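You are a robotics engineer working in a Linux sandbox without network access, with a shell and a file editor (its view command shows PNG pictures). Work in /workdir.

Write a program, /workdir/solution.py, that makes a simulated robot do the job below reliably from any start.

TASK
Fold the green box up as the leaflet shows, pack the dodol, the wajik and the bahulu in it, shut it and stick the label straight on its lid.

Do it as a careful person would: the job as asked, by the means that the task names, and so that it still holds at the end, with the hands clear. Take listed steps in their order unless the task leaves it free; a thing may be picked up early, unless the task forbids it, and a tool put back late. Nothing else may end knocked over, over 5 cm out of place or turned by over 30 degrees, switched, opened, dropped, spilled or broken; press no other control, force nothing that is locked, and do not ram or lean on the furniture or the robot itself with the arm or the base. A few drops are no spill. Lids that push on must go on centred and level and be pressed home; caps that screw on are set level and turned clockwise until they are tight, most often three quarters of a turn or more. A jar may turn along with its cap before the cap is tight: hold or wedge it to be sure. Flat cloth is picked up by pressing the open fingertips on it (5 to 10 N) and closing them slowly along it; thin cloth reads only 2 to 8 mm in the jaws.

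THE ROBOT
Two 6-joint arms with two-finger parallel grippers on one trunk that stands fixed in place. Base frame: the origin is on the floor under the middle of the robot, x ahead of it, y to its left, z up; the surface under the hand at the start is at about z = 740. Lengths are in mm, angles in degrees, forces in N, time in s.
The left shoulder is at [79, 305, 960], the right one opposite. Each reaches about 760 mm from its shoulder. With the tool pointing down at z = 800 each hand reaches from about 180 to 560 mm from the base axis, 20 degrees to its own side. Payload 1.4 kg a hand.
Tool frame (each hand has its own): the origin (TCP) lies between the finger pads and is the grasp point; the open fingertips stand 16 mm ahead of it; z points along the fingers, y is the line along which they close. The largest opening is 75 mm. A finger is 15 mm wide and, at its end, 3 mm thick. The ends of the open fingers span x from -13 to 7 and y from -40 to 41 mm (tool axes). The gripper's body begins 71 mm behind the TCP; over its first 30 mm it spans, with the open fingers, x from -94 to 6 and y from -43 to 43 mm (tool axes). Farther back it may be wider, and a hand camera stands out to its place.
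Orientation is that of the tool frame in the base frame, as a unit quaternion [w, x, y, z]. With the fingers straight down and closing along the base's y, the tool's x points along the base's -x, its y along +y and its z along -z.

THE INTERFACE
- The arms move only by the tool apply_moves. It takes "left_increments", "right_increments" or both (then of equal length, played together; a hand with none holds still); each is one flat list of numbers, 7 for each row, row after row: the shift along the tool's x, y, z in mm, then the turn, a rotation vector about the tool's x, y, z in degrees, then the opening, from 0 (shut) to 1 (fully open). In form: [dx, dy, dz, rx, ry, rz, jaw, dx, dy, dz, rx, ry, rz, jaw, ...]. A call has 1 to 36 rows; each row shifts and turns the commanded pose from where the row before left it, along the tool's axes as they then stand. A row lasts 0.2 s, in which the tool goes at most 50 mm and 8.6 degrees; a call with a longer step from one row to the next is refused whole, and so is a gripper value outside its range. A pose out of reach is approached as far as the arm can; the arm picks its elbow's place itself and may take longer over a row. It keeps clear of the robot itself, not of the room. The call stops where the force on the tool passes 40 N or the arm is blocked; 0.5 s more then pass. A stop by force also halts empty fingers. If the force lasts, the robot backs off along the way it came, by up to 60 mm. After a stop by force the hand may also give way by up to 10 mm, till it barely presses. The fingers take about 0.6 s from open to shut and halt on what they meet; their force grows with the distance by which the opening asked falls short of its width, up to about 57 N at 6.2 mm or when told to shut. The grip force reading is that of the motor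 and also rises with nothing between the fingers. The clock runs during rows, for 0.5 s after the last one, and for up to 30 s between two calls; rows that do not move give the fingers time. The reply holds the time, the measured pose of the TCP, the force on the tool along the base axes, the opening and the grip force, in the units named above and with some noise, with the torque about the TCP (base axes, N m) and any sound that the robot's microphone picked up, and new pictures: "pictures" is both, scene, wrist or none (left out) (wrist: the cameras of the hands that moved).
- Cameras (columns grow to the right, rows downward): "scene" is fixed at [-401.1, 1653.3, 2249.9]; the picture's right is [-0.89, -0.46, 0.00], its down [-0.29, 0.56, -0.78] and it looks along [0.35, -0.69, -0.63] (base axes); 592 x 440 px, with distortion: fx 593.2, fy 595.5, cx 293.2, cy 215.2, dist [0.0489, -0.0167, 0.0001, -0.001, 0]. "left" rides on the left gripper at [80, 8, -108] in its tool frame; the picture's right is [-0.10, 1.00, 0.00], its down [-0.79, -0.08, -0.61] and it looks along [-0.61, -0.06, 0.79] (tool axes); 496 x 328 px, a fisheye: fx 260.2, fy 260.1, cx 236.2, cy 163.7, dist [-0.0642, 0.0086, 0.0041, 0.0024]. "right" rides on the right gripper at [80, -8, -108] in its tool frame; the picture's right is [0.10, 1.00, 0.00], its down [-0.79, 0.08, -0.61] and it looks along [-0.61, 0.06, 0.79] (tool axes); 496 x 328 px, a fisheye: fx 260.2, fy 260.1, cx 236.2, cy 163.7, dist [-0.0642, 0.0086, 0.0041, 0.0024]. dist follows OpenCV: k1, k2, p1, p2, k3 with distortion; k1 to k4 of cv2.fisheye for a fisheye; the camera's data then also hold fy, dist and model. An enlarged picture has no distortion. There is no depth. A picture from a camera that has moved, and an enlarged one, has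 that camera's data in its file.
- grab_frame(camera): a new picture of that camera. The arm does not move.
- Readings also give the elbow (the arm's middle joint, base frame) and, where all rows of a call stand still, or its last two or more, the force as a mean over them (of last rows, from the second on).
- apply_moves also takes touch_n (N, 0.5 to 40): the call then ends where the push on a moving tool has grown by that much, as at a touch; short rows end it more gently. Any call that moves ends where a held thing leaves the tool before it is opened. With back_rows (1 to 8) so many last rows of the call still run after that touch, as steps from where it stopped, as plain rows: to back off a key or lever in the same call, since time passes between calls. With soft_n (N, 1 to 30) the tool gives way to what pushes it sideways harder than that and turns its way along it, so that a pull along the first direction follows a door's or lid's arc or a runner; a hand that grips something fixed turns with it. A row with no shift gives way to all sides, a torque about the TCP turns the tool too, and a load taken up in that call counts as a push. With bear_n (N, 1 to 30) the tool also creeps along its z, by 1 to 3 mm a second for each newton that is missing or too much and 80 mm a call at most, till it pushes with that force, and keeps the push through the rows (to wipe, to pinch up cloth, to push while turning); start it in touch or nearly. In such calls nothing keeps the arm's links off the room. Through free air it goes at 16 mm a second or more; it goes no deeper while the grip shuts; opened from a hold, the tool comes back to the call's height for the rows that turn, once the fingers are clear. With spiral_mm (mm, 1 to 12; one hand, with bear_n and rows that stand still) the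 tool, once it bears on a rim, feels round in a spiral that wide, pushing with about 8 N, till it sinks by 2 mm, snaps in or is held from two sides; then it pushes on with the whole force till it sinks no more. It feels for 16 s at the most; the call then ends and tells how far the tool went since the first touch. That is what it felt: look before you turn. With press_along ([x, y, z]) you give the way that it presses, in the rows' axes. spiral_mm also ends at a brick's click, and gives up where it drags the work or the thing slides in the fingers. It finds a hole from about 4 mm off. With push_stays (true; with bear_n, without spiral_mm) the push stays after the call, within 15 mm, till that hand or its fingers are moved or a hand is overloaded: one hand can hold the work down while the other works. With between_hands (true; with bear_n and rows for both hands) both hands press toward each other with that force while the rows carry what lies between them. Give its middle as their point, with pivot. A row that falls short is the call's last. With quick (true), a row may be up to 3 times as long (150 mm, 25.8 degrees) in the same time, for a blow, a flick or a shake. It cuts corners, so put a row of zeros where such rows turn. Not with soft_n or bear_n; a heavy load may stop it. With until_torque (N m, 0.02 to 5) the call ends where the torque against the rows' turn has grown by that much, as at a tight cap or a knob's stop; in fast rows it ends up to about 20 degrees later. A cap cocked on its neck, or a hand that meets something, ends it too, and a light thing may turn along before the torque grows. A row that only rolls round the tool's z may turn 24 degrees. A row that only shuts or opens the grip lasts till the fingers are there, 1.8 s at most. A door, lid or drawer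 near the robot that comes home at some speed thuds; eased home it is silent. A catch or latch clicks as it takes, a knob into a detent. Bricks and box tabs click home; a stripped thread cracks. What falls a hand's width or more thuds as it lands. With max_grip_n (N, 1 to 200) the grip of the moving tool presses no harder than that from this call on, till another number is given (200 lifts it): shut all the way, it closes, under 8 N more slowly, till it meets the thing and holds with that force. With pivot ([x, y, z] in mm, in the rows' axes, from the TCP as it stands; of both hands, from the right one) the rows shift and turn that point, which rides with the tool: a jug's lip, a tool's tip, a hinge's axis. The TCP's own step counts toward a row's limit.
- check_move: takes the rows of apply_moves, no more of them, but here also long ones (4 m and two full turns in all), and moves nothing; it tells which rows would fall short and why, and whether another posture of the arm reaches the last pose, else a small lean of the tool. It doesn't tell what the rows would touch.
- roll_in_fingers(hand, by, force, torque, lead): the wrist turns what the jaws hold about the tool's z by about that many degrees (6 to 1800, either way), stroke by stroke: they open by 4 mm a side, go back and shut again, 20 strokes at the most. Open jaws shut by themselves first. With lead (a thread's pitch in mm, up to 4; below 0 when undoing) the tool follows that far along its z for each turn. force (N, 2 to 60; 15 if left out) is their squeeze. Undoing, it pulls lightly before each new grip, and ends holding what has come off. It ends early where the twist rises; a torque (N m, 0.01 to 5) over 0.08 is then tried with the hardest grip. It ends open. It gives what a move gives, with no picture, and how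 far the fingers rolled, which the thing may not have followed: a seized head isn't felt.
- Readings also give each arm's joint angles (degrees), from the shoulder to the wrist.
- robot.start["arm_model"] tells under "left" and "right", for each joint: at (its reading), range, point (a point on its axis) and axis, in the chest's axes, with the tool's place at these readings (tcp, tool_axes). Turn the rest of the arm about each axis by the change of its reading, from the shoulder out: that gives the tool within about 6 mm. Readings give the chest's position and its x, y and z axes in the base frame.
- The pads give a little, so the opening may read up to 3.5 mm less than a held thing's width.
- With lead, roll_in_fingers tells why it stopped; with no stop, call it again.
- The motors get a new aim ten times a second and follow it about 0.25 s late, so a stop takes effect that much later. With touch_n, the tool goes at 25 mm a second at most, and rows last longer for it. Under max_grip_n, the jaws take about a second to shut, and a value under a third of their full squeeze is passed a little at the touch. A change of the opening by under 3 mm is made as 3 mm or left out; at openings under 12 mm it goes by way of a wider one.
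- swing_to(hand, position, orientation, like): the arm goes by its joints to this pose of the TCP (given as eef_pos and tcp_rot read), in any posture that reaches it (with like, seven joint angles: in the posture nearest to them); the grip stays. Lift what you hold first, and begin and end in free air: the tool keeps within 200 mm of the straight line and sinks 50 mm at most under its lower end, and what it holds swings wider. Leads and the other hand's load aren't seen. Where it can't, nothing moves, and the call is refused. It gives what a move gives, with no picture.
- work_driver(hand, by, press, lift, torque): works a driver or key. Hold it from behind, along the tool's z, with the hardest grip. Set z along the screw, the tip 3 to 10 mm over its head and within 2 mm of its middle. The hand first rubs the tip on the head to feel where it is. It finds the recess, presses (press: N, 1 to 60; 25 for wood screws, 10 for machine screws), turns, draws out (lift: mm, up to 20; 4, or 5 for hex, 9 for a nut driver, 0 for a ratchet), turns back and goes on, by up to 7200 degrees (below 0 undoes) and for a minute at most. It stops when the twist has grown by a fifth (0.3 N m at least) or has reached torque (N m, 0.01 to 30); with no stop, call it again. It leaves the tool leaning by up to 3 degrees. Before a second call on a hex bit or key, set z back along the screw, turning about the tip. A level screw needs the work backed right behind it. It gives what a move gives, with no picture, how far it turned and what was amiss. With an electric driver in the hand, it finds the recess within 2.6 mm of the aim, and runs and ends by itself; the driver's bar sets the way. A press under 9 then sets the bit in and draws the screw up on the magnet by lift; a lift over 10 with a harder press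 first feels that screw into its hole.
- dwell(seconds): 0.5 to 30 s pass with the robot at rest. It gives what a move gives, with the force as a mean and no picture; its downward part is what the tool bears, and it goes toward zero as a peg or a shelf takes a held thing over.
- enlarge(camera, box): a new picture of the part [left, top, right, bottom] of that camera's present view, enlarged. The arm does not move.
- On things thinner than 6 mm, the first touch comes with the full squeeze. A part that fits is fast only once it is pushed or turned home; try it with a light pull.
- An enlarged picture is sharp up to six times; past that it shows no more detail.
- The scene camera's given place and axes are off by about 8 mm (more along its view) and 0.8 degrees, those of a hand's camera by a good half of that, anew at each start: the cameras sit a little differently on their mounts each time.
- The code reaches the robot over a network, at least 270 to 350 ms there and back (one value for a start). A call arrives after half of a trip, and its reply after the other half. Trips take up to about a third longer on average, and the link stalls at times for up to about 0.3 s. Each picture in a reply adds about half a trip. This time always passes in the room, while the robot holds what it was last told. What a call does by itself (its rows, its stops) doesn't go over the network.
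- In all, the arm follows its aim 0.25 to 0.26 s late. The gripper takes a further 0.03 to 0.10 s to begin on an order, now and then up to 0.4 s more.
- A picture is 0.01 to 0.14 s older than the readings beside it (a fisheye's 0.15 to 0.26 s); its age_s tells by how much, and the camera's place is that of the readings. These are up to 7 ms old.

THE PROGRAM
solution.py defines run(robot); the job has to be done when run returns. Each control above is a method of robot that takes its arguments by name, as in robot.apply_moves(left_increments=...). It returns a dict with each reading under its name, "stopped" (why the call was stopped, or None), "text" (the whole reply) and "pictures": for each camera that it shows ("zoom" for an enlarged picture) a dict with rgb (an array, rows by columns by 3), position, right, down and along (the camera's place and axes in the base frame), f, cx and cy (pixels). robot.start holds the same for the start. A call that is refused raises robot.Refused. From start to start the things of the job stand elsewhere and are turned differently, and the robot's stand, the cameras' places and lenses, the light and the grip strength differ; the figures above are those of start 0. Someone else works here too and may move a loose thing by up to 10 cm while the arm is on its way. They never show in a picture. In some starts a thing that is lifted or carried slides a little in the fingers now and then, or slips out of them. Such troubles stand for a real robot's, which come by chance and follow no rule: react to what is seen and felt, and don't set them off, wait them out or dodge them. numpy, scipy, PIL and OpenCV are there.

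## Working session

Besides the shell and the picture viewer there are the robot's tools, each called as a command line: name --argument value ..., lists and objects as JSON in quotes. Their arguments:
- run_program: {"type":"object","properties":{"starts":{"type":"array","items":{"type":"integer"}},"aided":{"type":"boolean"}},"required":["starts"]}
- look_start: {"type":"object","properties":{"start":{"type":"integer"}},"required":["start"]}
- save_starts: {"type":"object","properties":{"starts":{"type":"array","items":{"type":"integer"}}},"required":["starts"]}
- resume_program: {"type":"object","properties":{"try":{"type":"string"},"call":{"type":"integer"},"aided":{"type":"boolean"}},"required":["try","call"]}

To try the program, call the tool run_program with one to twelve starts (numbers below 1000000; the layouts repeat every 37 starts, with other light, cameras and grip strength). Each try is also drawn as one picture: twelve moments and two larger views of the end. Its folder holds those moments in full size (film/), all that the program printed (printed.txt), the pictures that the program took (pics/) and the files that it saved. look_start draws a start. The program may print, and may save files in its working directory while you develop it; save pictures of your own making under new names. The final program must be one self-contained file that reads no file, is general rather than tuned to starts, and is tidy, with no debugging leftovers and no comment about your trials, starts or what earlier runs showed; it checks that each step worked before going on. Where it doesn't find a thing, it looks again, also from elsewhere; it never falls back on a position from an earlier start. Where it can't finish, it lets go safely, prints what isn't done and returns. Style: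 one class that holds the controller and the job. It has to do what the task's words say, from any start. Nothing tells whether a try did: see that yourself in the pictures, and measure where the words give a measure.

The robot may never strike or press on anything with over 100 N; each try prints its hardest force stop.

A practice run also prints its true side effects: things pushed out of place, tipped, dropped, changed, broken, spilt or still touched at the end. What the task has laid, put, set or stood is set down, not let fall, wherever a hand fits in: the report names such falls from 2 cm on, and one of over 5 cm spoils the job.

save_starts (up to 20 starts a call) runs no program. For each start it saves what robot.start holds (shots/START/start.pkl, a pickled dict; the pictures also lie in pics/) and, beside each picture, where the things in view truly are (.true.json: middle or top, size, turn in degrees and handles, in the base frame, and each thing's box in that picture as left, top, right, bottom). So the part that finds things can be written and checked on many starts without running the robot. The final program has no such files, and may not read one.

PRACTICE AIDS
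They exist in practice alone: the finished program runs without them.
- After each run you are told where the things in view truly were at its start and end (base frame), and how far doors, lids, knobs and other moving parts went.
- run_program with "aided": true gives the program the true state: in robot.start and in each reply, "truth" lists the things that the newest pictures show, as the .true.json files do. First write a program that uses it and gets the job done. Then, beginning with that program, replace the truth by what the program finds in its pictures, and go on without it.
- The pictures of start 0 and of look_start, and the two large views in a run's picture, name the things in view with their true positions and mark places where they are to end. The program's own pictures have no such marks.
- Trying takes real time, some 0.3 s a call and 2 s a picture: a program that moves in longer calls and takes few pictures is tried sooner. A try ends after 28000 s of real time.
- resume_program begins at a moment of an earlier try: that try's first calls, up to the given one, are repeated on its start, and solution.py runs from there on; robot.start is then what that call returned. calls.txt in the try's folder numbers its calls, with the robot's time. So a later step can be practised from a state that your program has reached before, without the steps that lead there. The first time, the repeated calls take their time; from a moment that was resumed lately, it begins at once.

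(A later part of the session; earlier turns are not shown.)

```bash
cd /workdir; cat sm.sh blk.py; cat ex/dev.py ex/x2.py ex/res.py; ls runs/026_start9 | head -50
```

```text
#!/bin/bash
# sm.sh file: one line per step
python3 - "$@" <<'PY'
import sys,re
for f in sys.argv[1:]:
    print('#',f); cur=''; n=0
    for l in open(f):
        l=l.rstrip()
        if l.startswith('==='):
            print(cur[:260]); m=re.match(r'=== (.*) by (\w)\w+ t=(\d+)\S* cost (\S+) along (\[.*?\]) box (\[.*?\])(.*)',l); cur=f"{m[3]} {m[1]} {m[2]} {re.sub(r'[.]\d','',' '.join((m[6]+m[7]).split()))}"; n=None
        elif re.match(r'\[\d+\] (near|pinch|first|over)',l) and n is None: n=re.match(r'\[(\d+)',l)[1]; cur+=f' c{n}'
        elif 'look' in l and '~' in l and 'NEW' in l: cur+=' | '+' '.join(re.findall(r'\w+=\S+\)',l))
        elif 'NONE' in l: cur+=' NONE'
        elif any(k in l for k in ('SNAG','SIM ','STOPPED','SOUND','Error','DONE')): cur+=' !'+' '.join(l.split()).replace('SIM ','')[:70]
    print(cur[:400])
PY
import sys,re
# blk.py run 'title regex' 'keep regex' [max]
t=open(sys.argv[1]+'/out.txt').read(); n=0
for b in re.split(r'(?m)^(?==== )',t)[1:]:
    if not re.search(sys.argv[2],b.split('\n')[0]): continue
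    n+=1
    if len(sys.argv)>4 and n>int(sys.argv[4]): break
    for l in b.split('\n'):
        if l.startswith(('steps','SNAG')) or not l.strip(): continue
        if 'look' in l and not ('NEW' in l or 'NONE' in l): continue
        if 'look' in l: l=re.sub(r' (lt|rt|li|ri)=\S+','',l); l=re.sub(r'hits.*place','',l)
        else: l=re.sub(r' (?!t=)([a-z]+)=[-0-9.]+',lambda m:m[0] if re.fullmatch(sys.argv[3],m[1]) else '',l)
        l=re.sub(r'(?<=\d)\.\d?(?=[ \]])','',l) if '|' in l or 'look' in l or '===' in l else l
        print(' '.join(l.replace('the commanded pose is now the measured one','').replace('[ ','[').split())[:200])

import os, pickle, re, time, traceback
np.set_printoptions(precision=1, suppress=True, linewidth=220)
START = int(re.findall(r'start(\d+)', os.getcwd() + 'start0')[0])
OUT = open('out.txt', 'w', buffering=1)
def short(k): return ''.join(w[0] for w in k.split()) if ' ' in k else k
def say(*a): __import__('builtins').print(*a, file=OUT)
class Spy:
    def __init__(s, robot):
        s.r, s.start, s.n, s.truth, s.Refused = robot, robot.start, 0, {}, robot.Refused
        s.note(robot.start)
    def note(s, r):
        s.fresh = {t['name']: t for t in r.get('truth', [])}; s.truth.update(s.fresh)
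        for k, v in r.items():
            if ('sound' in k or 'heard' in k or 'micro' in k): say('   SOUND', k, v)
            if 'out of reach' in k: say('   STOPPED', k, v)
        for l in r.get('text', '').split('\n'):
            if re.search('click|thud|sound|hear|microph|crack', l): say('   TEXT', l[:200])
        if r.get('stopped'): say('   STOPPED', r['stopped'])
        return r
    def __getattr__(s, k):
        f = getattr(s.r, k)
        def g(**kw): s.n += 1; return s.note(f(**kw))
        return g
class Dev(Packer):
    def __init__(s, robot):
        s.views = []; super().__init__(Spy(robot))
    def now(s, n): return s.robot.truth.get('green box ' + {'front': 'front wall', 'back': 'back wall', 'tuck': 'tuck flap'}.get(n, n.replace('inner', 'inner wall').replace('outer', 'outer wall').replace('top', 'wall top').replace('wing', 'lid wing')), {}).get('now', 0.0)
    def cheat(s):
        for n in list(s.panels)[1:]: s.angles[n] = s.now(n)
    def state(s, tag, *hs):
        o = f"[{s.robot.n}] {tag} t={s.reply['t']}"
        B = s.box
        for h in hs:
            M = s.where(h); o += f" | {h[0]} tip{carry(inv(B), M[:3, 3])} err{(M[:3, 3] - s.arms[h].goal[:3, 3]) @ B[:3, :3]} F{s.reply[h + '_wrist_force'] @ B[:3, :3]} w{s.width(h)}"
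        tr = s.robot.fresh.values()
        say(o, *[f"B{t['centre'][0]:.0f},{t['centre'][1]:.0f},{t['centre'][2]:.0f},{t['yaw']:.0f},{t['tilt']}" for t in tr if t['name'] == 'green box'],
            *[''.join(w[0] for w in t['name'].split()[2:]) + '=%.1f' % t['now'] for t in sorted(tr, key=lambda t: t['name']) if 'now' in t and abs(t['now']) > .5])
    def look(s, h, view=None, guesses=({},)):
        view = view or s.shoot(h); t = time.time(); n = len(s.box_places)
        a0, u0, b0 = dict(s.angles), dict(s.unsure), s.box_places[-1:]; f = super().look(h, view, guesses)
        s.views.append(dict(h=h, n=s.robot.n, reply={k: v for k, v in s.reply.items() if k not in ('pictures', 'text')}, camera=view.camera, q=view.q, truth=dict(s.robot.truth), angles=a0, unsure=u0, guesses=guesses, learnt={k: s.arms[k].learnt for k in HANDS}, box=b0, balls=view.balls, fit=f and dict(eye=f.eye, normal=f.normal, pull=f.pull), place=len(s.box_places) - 1))
        say(f"  look {h} [{s.robot.n}]", 'NONE' if f is None else f"hits {f.hits} {f.share:.2f} misfit {s.looks[-1].misfit:.0f} place {s.box_places[-1]} {'NEW' * (len(s.box_places) > n)} " + ' '.join(f'{short(k)}={v:.0f}({s.now(k):.0f})~{f.doubt[k]:.1f}' for k, v in f.angles.items() if abs(v - s.now(k)) > 3 or k in guesses[0]), f'{time.time() - t:.1f}s')
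        return f
    def dump(s):
        pickle.dump(dict(views=s.views, start={k: v for k, v in s.robot.start.items()}, learnt={h: s.arms[h].learnt for h in HANDS}), open('log.pkl', 'wb'))
def run(robot):
    p = Dev(robot)
    try: experiment(p)
    except Exception: say(traceback.format_exc())
    p.dump()
def _begin(s, job):
    g = job.step.goals[job.index, 0]
    say(f"=== {job.step.title} by {job.hand} t={s.reply['t']} cost {job.cost:.0f} along {g[:3, 2] * 10} box {s.box_places[-1]}", 'to %s' % np.r_[job.way[-1, :2, 3], heading(job.way[-1])] if hasattr(job, 'way') else ''); Packer.begin(s, job)
def _play(s, job, phase, scale=1.0, **o):
    Packer.play(s, job, phase, scale, **o); s.state(f'{phase} x{scale:.2f}', job.hand, *([job.holder.hand] if job.holder else []))
Dev.begin, Dev.play = _begin, _play
def _recover(s, e): say('SNAG', e); Packer.recover(s, e)
Dev.recover = _recover
def print(*a): pass
import glob
def _begin(s, job):
    c = vars(s).setdefault('count', {}); key = job.step.title
    if key.split()[0] in ('roll', 'raise', 'shut', 'lid', 'back'): c[key] = c.get(key, 0) + 1
    g = job.step.goals[job.index, 0]
    say(f"=== {job.step.title} by {job.hand} t={s.reply['t']} cost {job.cost:.0f} along {g[:3, 2] * 10} box {s.box_places[-1]}", 'to %s' % np.r_[job.way[-1, :2, 3], heading(job.way[-1])] if hasattr(job, 'way') else ''); Packer.begin(s, job)
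def _play(s, job, phase, **o):
    Packer.play(s, job, phase, **o); s.state(phase, job.hand, *([job.holder.hand] if job.holding else []))
    if re.search(SNAP, job.step.title + ':' + phase): zoom(s, s.where(job.hand)[:3, 3], job.step.title + ':' + phase)
def zoom(s, point, tag='', half=46):
    if SIM(s): return
    c = s.robot.start['pictures']['scene']; u, v = np.clip(project(c, carry(inv(camera_pose(c)), point)), 50, (540, 390))
    r = s.robot.enlarge(camera='scene', box=[int(u - half), int(v - half * .75), int(u + half), int(v + half * .75)])
    im = cv2.resize(r['pictures']['zoom']['rgb'][..., ::-1], (400, 300), interpolation=cv2.INTER_AREA); cv2.putText(im, f'{s.robot.n} {tag}', (4, 14), 0, .45, (0, 255, 255), 1); cv2.imwrite(f'z{s.robot.n:04d}.png', im)
Dev.begin, Dev.play = _begin, _play
SNAP = '^(roll|raise|lid back|back wall|peel|lay|shut|push .* ear).*:(over|down|squeeze|leave|on|pinch|off|tuck|home|lift)'
def _recover(s, e): say('SNAG', e); Packer.recover(s, e)
Dev.recover = _recover
def print(*a): pass
def SIM(p): return 'err' in vars(p.robot.r)
def _fit_mount(p, view):
    if not SIM(p): return Packer.fit_mount(p, view)
    h = view.hand; a = p.arms[h]
    a.mean[12:18] = a.learnt[12:18] = p.robot.r.err[h][12:18] + p.random.normal(0, 1, 6) * np.repeat((.08, .5), 3); a.weight[12:18, 12:18] = np.diag(np.repeat((.1, .6), 3) ** -2.)
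Dev.fit_mount = _fit_mount
def true_pose_of(p, name, z=TABLE):
    t = p.robot.truth[name]; return vars(p).get('offset', np.eye(4)) @ planar(*t['centre'][:2], t['yaw'], z)
def report_things(p):
    for name, (far, place) in [*p.things.items(), *((k, (0, p.box @ v)) for k, v in p.packed.items())]:
        key = {'feeder': 'label feeder'}.get(name, name)
        if key in p.robot.truth:
            d = inv(true_pose_of(p, key)) @ place; say(f'   thing {name} far {far:.0f} at {place[:2, 3]} {heading(place):.0f} off {d[:2, 3]} {wrap(2 * heading(d)) / 2:.1f}')
def start_up(p):
    p.get_bearings(); t = p.robot.truth['green box']; p.offset = p.box @ inv(planar(*t['centre'][:2], t['yaw']))
    say('edge', p.table_edge, 'offset', p.offset[:2, 3], heading(p.offset), 't', p.reply['t']); report_things(p)
def checkpoint(p, k):
    if SIM(p):
        v, p.views = p.views, []; log = p.robot.r.__dict__.pop('log', None)
        pickle.dump((p.__dict__ | dict(robot=None), p.robot.r, p.robot.n), open(f'ck{k}.pkl', 'wb')); p.views = v; p.robot.r.log = log
    else: pickle.dump((p.__dict__ | dict(robot=None, views=[]), p.robot.start, p.robot.truth, p.robot.n), open(f'ck{k}_call{p.robot.n}.pkl', 'wb')); p.dump()
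def true_place(s):
    M = true_pose_of(s, 'green box'); return np.r_[M[:2, 3], heading(M)]
def _inspect(s, h, after, *more):
    ok = Packer.inspect(s, h, after, *more); off = wrap(s.box_places[-1] - true_place(s))
    bad = {n: (round(s.angles[n]), round(s.now(n))) for n in list(s.panels)[1:] if 'top' not in n and abs(s.flap_angle(n) - s.now(n) - (s.now(n.replace('inner', 'top')) if 'inner' in n else 0)) > 9}
    if norm(off * (1, 1, 3)) > 12: bad['place'] = off
    if bad or not ok: say('   INSPECT', ok, bad)
    if bad: s.cheat(); s.unsure = dict.fromkeys(s.unsure, 2.); s.box_places.append(true_place(s)); s.adjust(); s.touched = True; s.look(h)
    return ok
Dev.inspect = _inspect
def _persist(s, lack, one_try, tries):
    def f():
        s.k = vars(s).get('k', 0) + 1; checkpoint(s, s.k); say(f'steps {s.k} {lack}')
        if s.reply['t'] > LIMIT or s.k > STEPS or max([0, *vars(s).get('count', {}).values()]) > REPEAT: raise Over
        try: return one_try()
        except (Snag, Over): raise
        except Exception: say(traceback.format_exc()); s.errors = vars(s).get('errors', 0) + 1; raise Snag('error') if s.errors < 3 else Over
    Packer.persist(s, lack, f, tries)
Dev.persist = _persist
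def stages(p):
    p.persist('fold', p.fold_tray, 75); say('TRAY DONE')
    for name in SWEETS: p.persist(name, lambda: p.pack(name), 12); report_things(p)
    p.persist('shut', p.shut_lid, 20); p.persist('label', p.stick_label, 5); say('ALL DONE')
def experiment(p, first=0):
    if not first: start_up(p); checkpoint(p, 0)
    try: stages(p)
    except (Over, Snag) as e: say('END', repr(e))
    p.state('end')
LIMIT, STEPS, REPEAT = 1900, 99, 3
def resumed(robot, path):
    state, start, truth, n = pickle.load(open(path, 'rb'))
    p = Dev.__new__(Dev); p.__dict__.update(state); p.robot = Spy(robot); p.robot.start, p.robot.n = start, n; p.robot.truth = {**truth, **p.robot.truth}
    return p
calls.txt
ck0_call40.pkl
ck10_call126.pkl
ck11_call134.pkl
ck12_call141.pkl
ck13_call151.pkl
ck14_call162.pkl
ck15_call170.pkl
ck16_call178.pkl
ck17_call185.pkl
ck18_call196.pkl
ck19_call205.pkl
ck1_call40.pkl
ck20_call214.pkl
ck21_call224.pkl
ck22_call235.pkl
ck23_call242.pkl
ck24_call252.pkl
ck25_call261.pkl
ck26_call271.pkl
ck27_call281.pkl
ck28_call303.pkl
ck2_call49.pkl
ck3_call58.pkl
ck4_call67.pkl
ck5_call76.pkl
ck6_call82.pkl
ck7_call95.pkl
ck8_call108.pkl
ck9_call117.pkl
film
film.png
log.pkl
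out.txt
pics
printed.txt
solution.py
z0287.png
z0289.png
z0294.png
z0296.png
z0310.png
z0312.png
z0315.png
z0317.png
```

```bash
cd /workdir; for n in 9 25 23; do python3 blk.py runs/026_start$n 'lid back' 'bw|l|tf' 2; done; cat runs/026_start9/printed.txt | tail -40
```

```text
=== lid back by right t=700 cost -69 along [-4 0 -8] box [330 -51 -116]
[286] pinch t=718 | r tip[-40 225 25] err[-7 4 -1] F[-1 1 1] w2 | l tip[-112 15 5] err[2 -2 2] F[-1 -3 18] w44 B329,-45,742,-113,0 tf=91.0
[288] lift t=723 | r tip[-41 132 172 ] err[-0 11 -7] F[-1 3 0] w2 | l tip[-112 15 5] err[2 -2 2] F[-1 -4 20] w44 B329,-44,743,-114,1 bw=54 l=10 tf=44.1
[293] down t=735 | r tip[-40 224 26] err[-0 8 -3] F[2 5 3] w2 | l tip[-111 15 5] err[3 -2 2] F[-2 -5 20 ] w44 B329,-45,743,-114,1 l=-2 tf=92.8
[295] over t=738 | r tip[-38 213 41] err[2 63 8 ] F[3 11 0] w2 | l tip[-112 15 5] err[3 -2 2] F[-2 -5 19] w44 B327,-43,742,-115,0 l=-2 tf=98.3
STOPPED stopped in row 2 (right hand): the arm was blocked;
look right [303] [309 -21 -122] NEW back=9(11)~1 lid=2(-1)~2 tuck=83(77)~7 lfe=-5(-1)~1 0.6s
=== lid back by right t=748 cost -75 along [ 0 -0 -10] box [309 -21 -122]
[309] pinch t=771 | r tip[55 218 53] err[3 -1 -1] F[2 -1 -0] w2 | l tip[51 12 6] err[0 -2 5 ] F[-0 -0 15] w0 B303,-13,741,-121,0 bw=10 l=-0 tf=79.0
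[311] lift t=774 | r tip[56 118 176] err[0 1 -0] F[0 1 -1] w2 | l tip[51 12 6] err[0 -2 4] F[-1 -1 18] w0 B303,-13,741,-121,0 bw=60 l=7 tf=36.1
[314] down t=784 | r tip[56 217 24 ] err[0 6 -3] F[-0 4 3] w2 | l tip[52 12 6] err[0 -2 4] F[-2 -2 15] w0 B303,-13,741,-121,0 bw=1 l=-2 tf=92.2
[316] over t=787 | r tip[47 198 45] err[-8 53 13] F[0 12 1] w2 | l tip[53 5 6] err[ 1 -10 4] F[0 -3 16] w0 B291,-7,741,-119,0 bw=8 l=-2 tf=94.5
STOPPED right hand out of reach, approached as far as the arm can row 1 (row 1: the arm would meet the other arm; short by 17.0 mm and 5.0 degrees)
STOPPED left hand out of reach, approached as far as the arm can row 1 (row 1: the arm would meet the other arm; short by 16.0 mm and 2.0 degrees)
STOPPED left hand out of reach, approached as far as the arm can row 1 (row 1: the arm would meet the other arm; short by 19.0 mm and 1.0 degrees)
END Snag('the arm stopped: left hand out of reach, approached as far as the arm canrow 1 (row 1: the arm would meet the other arm; short by 19.0 mm and 1.0 degrees)')
[322] end t=794.1 B256,26,741,-120,0 bw=5.5 l=-3.0 tf=90.9
=== lid back by right t=758 cost -73 along [-2 -2 -9] box [424 -2 167]
[324] pinch t=792 | r tip[18 229 31] err[-4 0 5] F[0 1 3] w2 | l tip[21 -12 3] err[6 5 0] F[-0 0 17 ] w0 B436,8,741,169,0 tf=78.8
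[326] lift t=797 | r tip[18 120 187] err[0 -2 2 ] F[2 2 -3] w2 | l tip[21 -12 3] err[6 5 0] F[-0 -0 15] w0 B436,8,741,169,0 bw=61 l=8 tf=23.5
[331] down t=809 | r tip[19 227 37] err[1 7 2] F[1 4 1] w2 | l tip[21 -11 3] err[6 6 0] F[-1 -0 16] w0 B436,7,741,169,0 bw=3 l=-2 tf=79.3
[333] over t=811 | r tip[22 206 33] err[4 52 -5 ] F[1 11 1] w2 | l tip[19 -21 3] err[4 -3 0] F[-0 -4 16 ] w0 B440,19,741,167,0 bw=1 l=-2 tf=92.1
[338] leave t=829 | r tip[15 226 102] err[-3 -1 8] F[0 -0 -0] w34 | l tip[18 -26 4] err[3 -8 1] F[-0 -3 17] w0 B450,54,741,167,0 bw=10 l=-1 tf=53.6
look right [341] [437 33 165] NEW front=-15(82)~1 back=24(10)~1 lid=-51(-1)~3 tuck=80(54)~1 1.6s
INSPECT True {'front': (-15, 82), 'back': (24, 10), 'lid': (-51, -1), 'tuck': (80, 54)}
look right [342] [441 47 163] NEW 0.4s
=== lid back by right t=909 cost -72 along [-2 -2 -9] box [436 33 165]
look right [371] NONE 0.4s
[374] pinch t=938 | r tip[23 227 60 ] err[1 3 0] F[-1 -1 -0] w0 | l tip[ 8 -11 1] err[-6 6 -1] F[0 -1 14] w0 B430,-24,750,167,9 bw=11 tf=81.3
look right [380] NONE 1.3s
look right [382] [409 -48 163] NEW front=80(84)~1 back=-5(11)~1 lid=7(-0)~2 lbe=-5(1)~1 1.2s
INSPECT True {'back': (-5, 11)}
look right [383] NONE 0.3s
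=== lid back by left t=739 cost -72 along [2 0 -9] box [334 63 -23]
[306] pinch t=758 | l tip[-44 222 29 ] err[1 -0 -0] F[1 0 1] w2 | r tip[43 -25 5] err[-2 -1 4] F[0 -0 21] w70 B341,55,741,-24,0 l=2 tf=87.3
[308] lift t=762 | l tip[-44 118 175] err[0 1 -2] F[0 1 -1] w2 | r tip[42 -25 5] err[-2 -1 4] F[-1 -0 21 ] w70 B341,55,741,-24,0 bw=56 l=14 tf=34.9
[313] down t=774 | l tip[-43 220 29 ] err[1 7 0] F[-2 4 1] w2 | r tip[42 -25 5] err[-2 -0 4 ] F[-0 -0 20] w70 B341,56,741,-24,0 l=2 tf=89.4
STOPPED stopped in row 6 (right hand): the force on the tool passed its limit at 40 N (the readings are from after the stop);
look left [320] [331 52 -22] NEW back=11(10)~1 lid=2(4)~1 0.4s
=== lid back by left t=783 cost -68 along [2 0 -9] box [331 52 -22]
[326] pinch t=805 | l tip[ 1 217 60] err[-1 -0 -3] F[1 0 1] w2 | r tip[76 -23 5] err[-3 0 3] F[-1 -3 22] w44 B338,44,741,-23,0 l=4 tf=75.2
[328] lift t=808 | l tip[ 1 119 176] err[-0 1 -1] F[-3 2 -2] w2 | r tip[76 -23 5] err[-3 0 4 ] F[-0 -0 21] w44 B338,44,742,-23,0 l=12 tf=34.3
[331] down t=818 | l tip[ 0 220 25] err[-0 8 -1 ] F[-1 5 1] w2 | r tip[76 -23 5] err[-3 0 3] F[-0 -2 22 ] w44 B338,44,741,-23,0 l=0 tf=90.5
[333] over t=821 | l tip[-1 197 35] err[-3 51 4] F[-4 13 1] w2 | r tip[79 -32 5] err[-1 -8 4 ] F[1 -2 23] w44 B335,30,742,-21,0 l=5 tf=96.0
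STOPPED stopped in row 2 (right hand): the force on the tool passed its limit at 40 N (the readings are from after the stop);
look left [341] [313 1 -20] NEW back=8(8)~1 lid=2(3)~2 1.0s
```

```bash
cd /workdir; ls start0/pics shots/9 shots/9/pics; python3 - <<'E'
import json
d=json.load(open('/workdir/shots/9/pics/000_scene.true.json'))
for t in (d if isinstance(d,list) else d.get('things',d)): print(t)
E
```

```text
shots/9:
pics
start.pkl

shots/9/pics:
000_left.json
000_left.png
000_left.true.json
000_right.json
000_right.png
000_right.true.json
000_scene.json
000_scene.png
000_scene.true.json

start0/pics:
000_left.json
000_left.png
000_right.json
000_right.png
000_scene.json
000_scene.png
{'name': 'green box', 'centre': [311.0, 24.0, 741.0], 'size': [196.0, 108.0, 3.0], 'yaw': -86.0, 'tilt': 0, 'foot_top_z': [740.0, 743.0], 'box': [219, 196, 297, 269]}
{'name': 'dodol', 'centre': [483.0, 202.0, 749.0], 'size': [46.0, 85.0, 18.0], 'yaw': -97.0, 'tilt': 0, 'foot_top_z': [740.0, 758.0], 'box': [290, 154, 329, 175]}
{'name': 'green box inside', 'top': [315.0, 25.0, 743.0], 'size': [152.0, 81.0], 'yaw': -86.0}
{'name': 'wajik', 'centre': [446.0, 346.0, 749.0], 'size': [46.0, 85.0, 18.0], 'yaw': 127.0, 'tilt': 0, 'foot_top_z': [740.0, 758.0], 'box': [265, 130, 296, 149]}
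{'name': 'bahulu', 'centre': [280.0, 440.0, 749.0], 'size': [46.0, 85.0, 18.0], 'yaw': -47.0, 'tilt': 0, 'foot_top_z': [740.0, 758.0], 'box': [192, 114, 225, 140]}
{'name': 'label', 'centre': [361.0, -349.0, 815.0], 'size': [60.0, 80.0, 0.0], 'yaw': -69.0, 'tilt': 0, 'foot_top_z': [815.0, 816.0], 'box': [311, 329, 380, 389]}
{'name': 'green box right front ear', 'centre': [234.0, -99.0, 741.0], 'handles': [[239.0, -117.0, 741.0]], 'moves': 'turns', 'axis': [-1.0, -0.06, 0.0], 'pivot': [231.0, -76.0, 741.0], 'now': -0.0, 'shut_open': [90.0, 0.0], 'box': [212, 269, 248, 295]}
{'name': 'green box right outer wall', 'centre': [319.0, -105.0, 741.0], 'moves': 'turns', 'axis': [-1.0, -0.06, 0.0], 'pivot': [317.0, -74.0, 741.0], 'now': -0.0, 'shut_open': [90.0, 0.0], 'box': [243, 256, 309, 295]}
{'name': 'green box front wall', 'centre': [226.0, 19.0, 741.0], 'moves': 'turns', 'axis': [-0.06, 1.0, 0.0], 'pivot': [257.0, 21.0, 741.0], 'now': 0.0, 'shut_open': [90.0, 0.0], 'box': [191, 207, 243, 278]}
{'name': 'green box right wall top', 'centre': [321.0, -140.0, 741.0], 'moves': 'turns', 'axis': [-1.0, -0.06, 0.0], 'pivot': [321.0, -137.0, 741.0], 'now': 0.0, 'shut_open': [90.0, 0.0], 'box': [254, 279, 309, 296]}
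{'name': 'green box left inner wall', 'centre': [299.0, 223.0, 741.0], 'handles': [[297.0, 246.0, 741.0]], 'moves': 'turns', 'axis': [1.0, 0.06, 0.0], 'pivot': [301.0, 192.0, 741.0], 'now': 0.0, 'shut_open': [90.0, 0.0], 'box': [209, 167, 237, 187]}
{'name': 'green box right inner wall', 'centre': [323.0, -174.0, 741.0], 'handles': [[325.0, -198.0, 741.0]], 'moves': 'turns', 'axis': [-1.0, -0.06, 0.0], 'pivot': [321.0, -143.0, 741.0], 'now': 0.0, 'shut_open': [90.0, 0.0], 'box': [255, 282, 319, 323]}
{'name': 'green box right back ear', 'centre': [402.0, -89.0, 741.0], 'handles': [[399.0, -107.0, 741.0]], 'moves': 'turns', 'axis': [-1.0, -0.06, 0.0], 'pivot': [403.0, -65.0, 741.0], 'now': 0.0, 'shut_open': [90.0, 0.0], 'box': [298, 247, 329, 272]}
{'name': 'green box left wall top', 'centre': [301.0, 189.0, 741.0], 'moves': 'turns', 'axis': [1.0, 0.06, 0.0], 'pivot': [301.0, 185.0, 741.0], 'now': 0.0, 'shut_open': [90.0, 0.0], 'box': [213, 182, 237, 188]}
{'name': 'green box back wall', 'centre': [396.0, 30.0, 741.0], 'moves': 'turns', 'axis': [0.06, -1.0, 0.0], 'pivot': [365.0, 28.0, 741.0], 'now': -0.0, 'shut_open': [90.0, 0.0], 'box': [267, 190, 326, 255]}
{'name': 'green box left outer wall', 'centre': [303.0, 154.0, 741.0], 'moves': 'turns', 'axis': [1.0, 0.06, 0.0], 'pivot': [305.0, 123.0, 741.0], 'now': -0.0, 'shut_open': [90.0, 0.0], 'box': [212, 180, 267, 206]}
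```

```bash
cd /workdir; python3 - <<'E'
import json,glob
seen={}
for f in glob.glob('/workdir/shots/9/pics/*.true.json'):
    d=json.load(open(f))
    for t in (d if isinstance(d,list) else d.get('things',d)): seen[t['name']]=t
for k in sorted(seen):
    t=seen[k]
    if 'now' in t: print(k, t.get('shut_open'), t.get('handles'), t['pivot'])
    else: print(t)
E
ls v | head -80; cat sim/sim.py | head -150
```

```text
{'name': 'bahulu', 'centre': [280.0, 440.0, 749.0], 'size': [46.0, 85.0, 18.0], 'yaw': -47.0, 'tilt': 0, 'foot_top_z': [740.0, 758.0], 'box': [334, -3, 402, 72]}
{'name': 'dodol', 'centre': [483.0, 202.0, 749.0], 'size': [46.0, 85.0, 18.0], 'yaw': -97.0, 'tilt': 0, 'foot_top_z': [740.0, 758.0], 'box': [202, 130, 232, 176]}
{'name': 'green box', 'centre': [311.0, 24.0, 741.0], 'size': [196.0, 108.0, 3.0], 'yaw': -86.0, 'tilt': 0, 'foot_top_z': [740.0, 743.0], 'box': [40, 24, 165, 120]}
green box back wall [90.0, 0.0] None [365.0, 28.0, 741.0]
green box front wall [90.0, 0.0] None [257.0, 21.0, 741.0]
{'name': 'green box inside', 'top': [315.0, 25.0, 743.0], 'size': [152.0, 81.0], 'yaw': -86.0}
green box left inner wall [90.0, 0.0] [[297.0, 246.0, 741.0]] [301.0, 192.0, 741.0]
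green box left outer wall [90.0, 0.0] None [305.0, 123.0, 741.0]
green box left wall top [90.0, 0.0] None [301.0, 185.0, 741.0]
green box right back ear [90.0, 0.0] [[399.0, -107.0, 741.0]] [403.0, -65.0, 741.0]
green box right front ear [90.0, 0.0] [[239.0, -117.0, 741.0]] [231.0, -76.0, 741.0]
green box right inner wall [90.0, 0.0] [[325.0, -198.0, 741.0]] [321.0, -143.0, 741.0]
green box right outer wall [90.0, 0.0] None [317.0, -74.0, 741.0]
green box right wall top [90.0, 0.0] None [321.0, -137.0, 741.0]
{'name': 'label', 'centre': [361.0, -349.0, 815.0], 'size': [60.0, 80.0, 0.0], 'yaw': -69.0, 'tilt': 0, 'foot_top_z': [815.0, 816.0], 'box': [-27, 127, -2, 163]}
{'name': 'wajik', 'centre': [446.0, 346.0, 749.0], 'size': [46.0, 85.0, 18.0], 'yaw': 127.0, 'tilt': 0, 'foot_top_z': [740.0, 758.0], 'box': [276, 104, 329, 149]}
a.png
b.png
dry.txt
dry_a.txt
dry_b.txt
dry_c.txt
dry_d.txt
f.png
"""My own rough stand-in for the robot, for catching logic errors. Units inside MuJoCo: m."""
import glob, json, pickle, os, sys, time
import mujoco as mj
exec(''.join(open(f).read() for f in sorted(glob.glob('/workdir/src/[0-2]*.py'))))
from scipy.spatial import ConvexHull
def S(v): return ' '.join('%.6g' % x for x in np.ravel(v))
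def PQ(M): q = Rotation.from_matrix(M[:3, :3]).as_quat(); return f'pos="{S(M[:3, 3] / 1e3)}" quat="{S(q[[3, 0, 1, 2]])}"'
def cube(lo, hi): return np.array([(x, y, z) for x in (lo[0], hi[0]) for y in (lo[1], hi[1]) for z in (lo[2], hi[2])], float)
def prism(o, z0, z1): return np.array([(*p, z) for p in o for z in (z0, z1)], float)
TN = lambda n: 'green box ' + {'front': 'front wall', 'back': 'back wall', 'tuck': 'tuck flap'}.get(n, n.replace('inner', 'inner wall').replace('outer', 'outer wall').replace('top', 'wall top').replace('wing', 'lid wing'))
exec(open('/workdir/sim/par.py').read())
class Refused(Exception): pass
class Robot:
    Refused = Refused
    def __init__(s, start):
        n = start % 37; s.rng = R = np.random.default_rng(start)
        s.st0 = st = pickle.load(open(f'/workdir/shots/{n}/start.pkl', 'rb')); s.P = P = Packer(SimpleNamespace(start=st))
        T = {t['name']: t for f in glob.glob(f'/workdir/shots/{n}/pics/*.true.json') for t in json.load(open(f))['things']}
        s.meshes, s.polys, s.warned = [], [], {}
        def geom(body, name, V, rgb, mu=.5, mass=None, ct=(1, 1), extra=''):
            V = np.array(V, float); H = ConvexHull(V); k = len(s.meshes); s.meshes.append(f'<mesh name="m{k}" vertex="{S(V[H.vertices] / 1e3)}"/>')
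            if rgb is not None:
                for eq in np.unique(H.equations.round(4), axis=0):
                    F = V[abs(V @ eq[:3] + eq[3]) < .06]; c = F.mean(0); u = unit(F[0] - c); F = F[np.argsort(np.arctan2((F - c) @ np.cross(eq[:3], u), (F - c) @ u))]
                    s.polys.append((body, F, eq[:3], np.array(rgb, float)))
            lo, hi = V.min(0), V.max(0); isbox = abs(H.volume - np.prod(hi - lo)) < 1e-3 * H.volume
            shape = f'type="box" pos="{S((lo + hi) / 2e3)}" size="{S((hi - lo) / 2e3)}"' if isbox else f'type="mesh" mesh="m{k}"'
            return f'<geom name="{name}#{k}" {shape} friction="{mu} .005 .0001" mass="{mass if mass is not None else H.volume * 1e-9 * CARD_DENSITY}" contype="{ct[0]}" conaffinity="{ct[1]}" {extra}/>'
        X_ = '<geom name="table#" type="plane" pos="0 0 .74" size="2 2 .1" friction=".55 .005 .0001" contype="1" conaffinity="7"/>'
        s.polys.append(('world', cube((120, -900, 740), (1000, 900, 740))[[0, 2, 6, 4]], Z, np.array((165, 165, 170.))))
        X_ += geom('world', 'plate', cube(PLATE[0], PLATE[1]), (45, 45, 50), ct=(1, 7))
        lab = T.get('label', dict(centre=[400, -380, 815], yaw=-90)); s.label0 = L = planar(*lab['centre'][:2], lab['yaw'], 815)
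        s.feeder = F = L @ shift(FEEDER_OFF)
        for V, rgb in FEEDER: X_ += geom('world', 'feeder', carry(F, V), rgb, ct=(1, 7))
        s.leaflet = LF = planar(*LEAFLETS.get(n, (720, 0, 0)))
        for V, rgb in LEAFLET: X_ += geom('world', 'leaflet', carry(LF, V), rgb, ct=(1, 7))
        s.err, act, eq = {}, '', ''
        for h in HANDS:
            a = P.arms[h]; s.err[h] = e = R.normal(0, 1, 24) * np.r_[[2.2] * 6, .5, .5, .5, 10, 10, 3, .3, .3, .3, 3, 2.5, 5, [0] * 6] + ARM_MEAN
            X_ += f'<body {PQ(P.base(a, e))}>'
            for i in range(6):
                X_ += f'<body name="{h}{i}" gravcomp="1"><inertial pos="{S(a.points[min(i + 1, 5)] / 1e3)}" mass="{(.3, .6, .6, .3, .2, .5)[i]}" diaginertia=".002 .002 .002"/><joint name="{h}{i}" pos="{S(a.points[i] / 1e3)}" axis="{S(a.axes[i])}" damping="{(6, 6, 5, .7, .7, .6)[i]}" armature="{(.03, .03, .03, .005, .005, .005)[i]}" frictionloss="{DEAD_BAND[i] / SOFTNESS[i] * R.uniform(.8, 1.25)}" solimpfriction=".99 .999 .001"/>'
                act += f'<position name="{h}{i}" joint="{h}{i}" kp="{np.degrees(1 / (SOFTNESS[i] * R.uniform(.96, 1.04) + GIVE[i]))}"/>'
            X_ += f'<body name="{h}" {PQ(a.tool)} gravcomp="1">'; D = (38, 38, 42); c = (2, 1 + 4)
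            X_ += geom(h, h + ' palm', cube((-94, -43, -108), (6, 43, -86)), D, mass=.1, ct=c) + geom(h, h + ' motor', prism([(-44 + 28.5 * cos(k), 28.5 * sin(k)) for k in range(0, 360, 45)], -211, -108), D, mass=.1, ct=c)
            X_ += geom(h, h + ' camera', cube((74, 8 * SIDE[h] - 11, -147), (97, 8 * SIDE[h] + 11, -125)), None, mass=.02, ct=c) + geom(h, h + ' stalk', cube((-20, -4, -146), (80, 4, -138)), None, mass=.02, ct=c)
            for sg in (1, -1):
                b = f'{h}f{sg}'; m = np.array((1, sg, 1))
                X_ += f'<body name="{b}" gravcomp="1"><joint name="{b}" type="slide" axis="0 {sg} 0" range="-.001 .0375" damping="60" armature=".5"/>'
                lv = lambda z, x, t: [(u, v, z) for u in (x, 6.3) for v in (.3, t)]
                X_ += geom(b, h + ' finger', np.array(lv(0, -7, 2.7) + lv(-28, -28, 7)) * m, D, MU_FINGER, .02, c, 'priority="1" solimp=".99 .999 .0005"') + geom(b, h + ' finger', np.array(lv(-28, -28, 7) + lv(-74, -62, 24.5)) * m, D, MU_FINGER, .02, c, 'priority="1" solimp=".99 .999 .0005"')
                X_ += geom(b, h + ' pad', np.array([(u, v, z) for z, x in ((-.5, -6.5), (-PAD, -6.5 - .7 * PAD)) for u in (x, 6) for v in (0, 1)]) * m, None, MU_PAD, .005, c, 'priority="2" condim="4" solimp=".99 .999 .0005"') + '</body>'
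            X_ += '</body>' * 8; eq += f'<joint joint1="{h}f1" joint2="{h}f-1" solref=".004 1" solimp=".99 .999 .001"/>'
            act += f'<position name="{h}jaw" joint="{h}f1" kp="36000" forcerange="-80 80"/>'
        G = (38, 98, 62)
        def panel(name):
            p = P.panels[name]; o = p.outline; x = f'<body name="{name}">' if p.parent else f'<body name="floor" {PQ(planar(*T["green box"]["centre"][:2], T["green box"]["yaw"]))}><freejoint/>'
            if p.parent:
                x += f'<joint name="{name}" pos="{S(p.hinge / 1e3)}" axis="{S(p.axis)}" range="{LIMITS[0]} {LIMITS[1]}" damping=".002" armature="2e-5" stiffness=".1" solreflimit=".004 1"/>'
            if name == 'front': parts = [cube((-97, -117.3, 0), (-11, -54.1, 3)), cube((11, -117.3, 0), (97, -54.1, 3)), cube((-11, -107, 0), (11, -54.1, 3))]
            elif name == 'floor': parts = [cube((-98.3, -54.1, 0), (98.3, 54.1, 3))]
            elif 'inner' in name: parts = [prism(np.clip(o, -INNER_END, INNER_END), 0, 3)]
            else: parts = [prism(o, 0, 3)]
            x += ''.join(geom(name, name, V, G, MU_CARD, ct=(4, 7)) for V in parts)
            if name == 'floor':
                for sx in (1, -1):
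                    for sy in (1, -1): s.polys.append((name, np.c_[np.array(SLOT[:4]) * (sx, sy), [3.05] * 4], Z, np.array((110, 112, 115.))))
            if 'inner' in name:
                for sy in (1, -1): s.polys += [(name, np.array([(x_ * p.way[0], y * sy, z) for x_, y in ((INNER_END, 18.5), (232, 18.5), (232, 38.5), (INNER_END, 38.5))]), Z * np.sign(z - 1), np.array(G, float)) for z in (0, 3)]
            return x + ''.join(panel(k) for k, v in P.panels.items() if v.parent == name) + '</body>'
        X_ += panel('floor')
        for i, (k, rgb, m) in enumerate((('dodol', (70, 42, 28), .08), ('wajik', (205, 165, 60), .07), ('bahulu', (150, 35, 45), .02))):
            t = T.get(k, dict(centre=[300 + 110 * i, 480], yaw=40 * i))
            X_ += f'<body name="{k}" {PQ(planar(*t["centre"][:2], t["yaw"], 749.1))}><freejoint/>' + geom(k, k, cube((-23, -42.5, -9), (23, 42.5, 9)), rgb, .6, m, (4, 7)) + '</body>'
            s.polys.append((k, cube((-17, -19, 9.1), (17, 19, 9.1))[[0, 2, 6, 4]], Z, np.array((215, 212, 200.))))
        X_ += f'<body name="label" gravcomp="1" {PQ(L)}><freejoint/><inertial pos="0 0 0" mass=".002" diaginertia="1e-5 1e-5 1e-5"/>' + geom('label', 'label', cube((-30, -40, 0.1), (30, 40, .7)), (225, 220, 205), .8, .002, (0, 0)) + '</body>'
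        eq += ''
        for h in HANDS: eq += f'<connect name="{h} tab" body1="{h} inner" body2="floor" anchor="0 0 0" active="false" solref=".005 1"/>'
        s.m = m = mj.MjModel.from_xml_string(f'<mujoco><compiler angle="degree" autolimits="true"/><option timestep=".002" integrator="implicitfast" cone="elliptic" impratio="{IMPRATIO}" noslip_iterations="4"><flag multiccd="enable"/></option><default><geom solref=".005 1" solimp=".95 .99 .001"/></default><asset>{"".join(s.meshes)}</asset><worldbody>{X_}</worldbody><equality>{eq}</equality><actuator>{act}</actuator></mujoco>')
        s.d = d = mj.MjData(m); s.ja = {h: np.array([m.joint(f'{h}{i}').qposadr[0] for i in range(6)]) for h in HANDS}
        s.cn = list(P.panels)[1:]; s.cj = np.array([m.joint(k).id for k in s.cn]); s.ca = m.jnt_qposadr[s.cj]
        s.clen = np.array([P.panels[k].length for k in s.cn]) * R.uniform(.8, 1.25); s.rest = np.zeros(len(s.cn)); s.peak = np.zeros(len(s.cn))
        s.cmd, s.aim, s.jaw, s.grip, s.jawnow, s.hist, s.sounds, s.frames = {}, {}, dict.fromkeys(HANDS, 1.), dict.fromkeys(HANDS, 57.), dict.fromkeys(HANDS, 1.), [], [], []
        for h in HANDS:
            s.cmd[h] = P.read_pose(h) @ shift(0, 0, -TIP); s.aim[h] = q = P.joints(h); d.qpos[s.ja[h]] = np.radians(q - P.arms[h].at + s.offset(h, q))
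            for sg in (1, -1): d.joint(f'{h}f{sg}').qpos = .0375
        s.rays = {}; s.gname = [m.geom(i).name.split('#')[0] for i in range(m.ngeom)]; s.pinch = {}; s.cpu = time.process_time(); s.calls = 0; s.hooks = []
        s.idle(.5); s.start = dict(s.reply(HANDS), arm_model=st['arm_model']); s.start['pictures']['scene'] = st['pictures']['scene']
    def __getstate__(s): return {k: v for k, v in s.__dict__.items() if k not in ('P', 'rays', 'frames')}
    def __setstate__(s, v): s.__dict__.update(v); s.P = Packer(SimpleNamespace(start=s.st0)); s.rays = {}; s.frames = []; s.cpu = time.process_time()
    def offset(s, h, q): return s.err[h][:6] + s.err[h][18:] * s.P.torques(s.P.arms[h], q)
    def q(s, h): q = np.degrees(s.d.qpos[s.ja[h]]) + s.P.arms[h].at; i = s.m.actuator(h + '0').id; return q - s.offset(h, q - s.err[h][:6]) + GIVE * s.d.actuator_force[i:i + 6]
    def B(s, name): b = s.d.body(name); return pose(b.xmat.reshape(3, 3), b.xpos * 1e3)
    def warn(s, k, v=0):
        if v >= s.warned.get(k, -1) * 1.5 + .5 or k not in s.warned: s.warned[k] = v; print(f'   SIM t={s.d.time:.1f} call {s.calls}: {k} {v:.1f}', file=s.log if hasattr(s, 'log') else sys.stdout)
    def force(s, h):
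        F = np.zeros(3); f = np.zeros(6)
        for i, c in enumerate(s.d.contact):
            a, b = (s.gname[g] for g in c.geom); pa, pb = (x.split()[0] == h and x.split()[-1] in ('finger', 'pad', 'palm', 'motor', 'camera', 'stalk') for x in (a, b))
            if pa == pb: continue
            mj.mj_contactForce(s.m, s.d, i, f); F += c.frame.reshape(3, 3).T @ f[:3] * (1 if pb else -1); own, oth = (b, a) if pb else (a, b)
            if f[0] > .2 and (own.split()[-1] not in ('finger', 'pad') or oth in ('plate', 'feeder', 'leaflet')): s.warn(f'{own} touches {oth}', f[0])
        return F
    def felt(s, h):
        i = s.m.actuator(h + '0').id; M, pts, ax = s.P.chain(s.P.arms[h], s.q(h)); J = np.c_[np.cross(ax, M[:3, 3] - pts) / 1e3, ax]
        return -np.linalg.solve(J, s.d.actuator_force[i:i + 6] - s.m.dof_damping[s.ja[h]] * s.d.qvel[s.ja[h]])[:3]
    def tick(s):
        m, d = s.m, s.d; s.hist = (s.hist + [dict(s.aim)])[-9:]
        for h in HANDS:
            q = s.hist[0][h]; i = m.actuator(h + '0').id; d.ctrl[i:i + 6] = np.radians(q - s.P.arms[h].at + s.offset(h, q))
            s.jawnow[h] += np.clip(s.jaw[h] - s.jawnow[h], -1, 1).clip(*np.array((-1, 1)) * .02 / (.6 if s.grip[h] > 50 else 1)); w = d.joint(h + 'f1').qpos[0]
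            d.ctrl[i + 6] = max(s.jawnow[h] * .0375 - (.0032 if s.jawnow[h] < .005 else 0), w - 2 * s.grip[h] / 36000 - .0001); s.jawnow[h] = max(s.jawnow[h], w / .0375 - .1) if w > .0035 else s.jawnow[h]
        crease(s, np.degrees(d.qpos[s.ca]), .02); extras(s)
        mj.mj_step(m, d, 10)
    def idle(s, t):
        for _ in range(int(t / .02 + .5)): s.tick()
    def lag(s): t = time.process_time() - s.cpu; s.calls += 1; s.idle(.16 + min(t, 2)); [f(s) for f in s.hooks]
    def apply_moves(s, left_increments=None, right_increments=None, max_grip_n=None, pictures=None, touch_n=None, quick=False):
        rows = {h: np.reshape(r, (-1, 7)) for h, r in zip(HANDS, (left_increments, right_increments)) if r is not None}; s.lag(); stopped = None; more = {}
        for h, r in rows.items():
            if len(r) > 36 or norm(r[:, :3]).max() > 50 * (1 + 2 * quick) or norm(r[:, 3:6]).max() > 8.6 * (1 + 2 * quick) or r[:, 6].min() < 0 or r[:, 6].max() > 1: raise Refused('bad rows')
            if max_grip_n: s.grip[h] = min(max_grip_n, 57)
        F0 = {h: s.felt(h) for h in rows}
        for i in range(len(r)):
            a0, a1 = dict(s.aim), {}
            for h, r in rows.items():
                s.cmd[h] = s.cmd[h] @ motion(r[i, [3, 4, 5, 0, 1, 2]]); a1[h], spare = s.P.solve(s.P.arms[h], s.cmd[h] @ shift(0, 0, TIP)); s.jaw[h] = r[i, 6]
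                if spare < -3: s.warn(h + ' out of reach', -spare)
            for h in rows:
                c = s.P.balls(h, a1[h], s.jaw[h] * 75); o = OTHER[h]; c2 = s.P.balls(o, a1.get(o, s.aim[o]), s.jaw[o] * 75); rad = r2 = s.P.radii
                g = (box_distance(c, *PLATE) - rad).min(), (norm(c[:, None] - c2) - rad[:, None] - r2).min()
                if g[0] < 16: s.warn(h + ' near plate', 16 - g[0])
                if g[1] < 22: s.warn('arms near', 22 - g[1])
            n = 10 if not touch_n else max(10, int(max(norm(r[i, :3]) for r in rows.values()) * 2))
            for k in range(n):
                for h in rows: s.aim[h] = a0[h] + (a1[h] - a0[h]) * (k + 1) / n
                s.tick()
            T = {h: s.force(h) for h in rows}; F = {h: s.felt(h) for h in rows}
            for h in rows:
                if norm(F[h]) > 33: s.warn(f'{h} row {i} felt {F[h].round()} true {T[h].round()}') if norm(F[h] - T[h]) > 12 or norm(F[h]) > 40 else 0
            if any(norm(F[h]) > 40 or (touch_n and norm(F[h] - F0[h]) > touch_n) for h in rows):
                stopped = 'force'
                for h in rows: s.aim[h] = s.q(h); s.cmd[h] = s.P.chain(s.P.arms[h], s.aim[h])[0] @ shift(0, 0, -TIP)
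                break
        s.idle(.66); return s.reply(list(rows) if pictures in ('wrist', 'both') else (), stopped)
    def dwell(s, seconds): s.lag(); s.idle(seconds); return s.reply(())
    def grab_frame(s, camera): s.lag(); r = s.reply([camera]); s.idle(.3); s.cpu = time.process_time(); return r
    def reply(s, cams, stopped=None):
        r = {'stopped': stopped, 't': round(s.d.time, 1), 'chest position': [0, 0, 960.], 'pictures': {}, 'text': ''}
        for h in HANDS:
```

```bash
cd /workdir; python3 mont.py v/m.png 4 1 runs/026_start9/z0287.png runs/026_start9/z0289.png runs/026_start9/z0294.png runs/026_start9/z0296.png runs/026_start25/z03*.png
```

```text
(no output)
```

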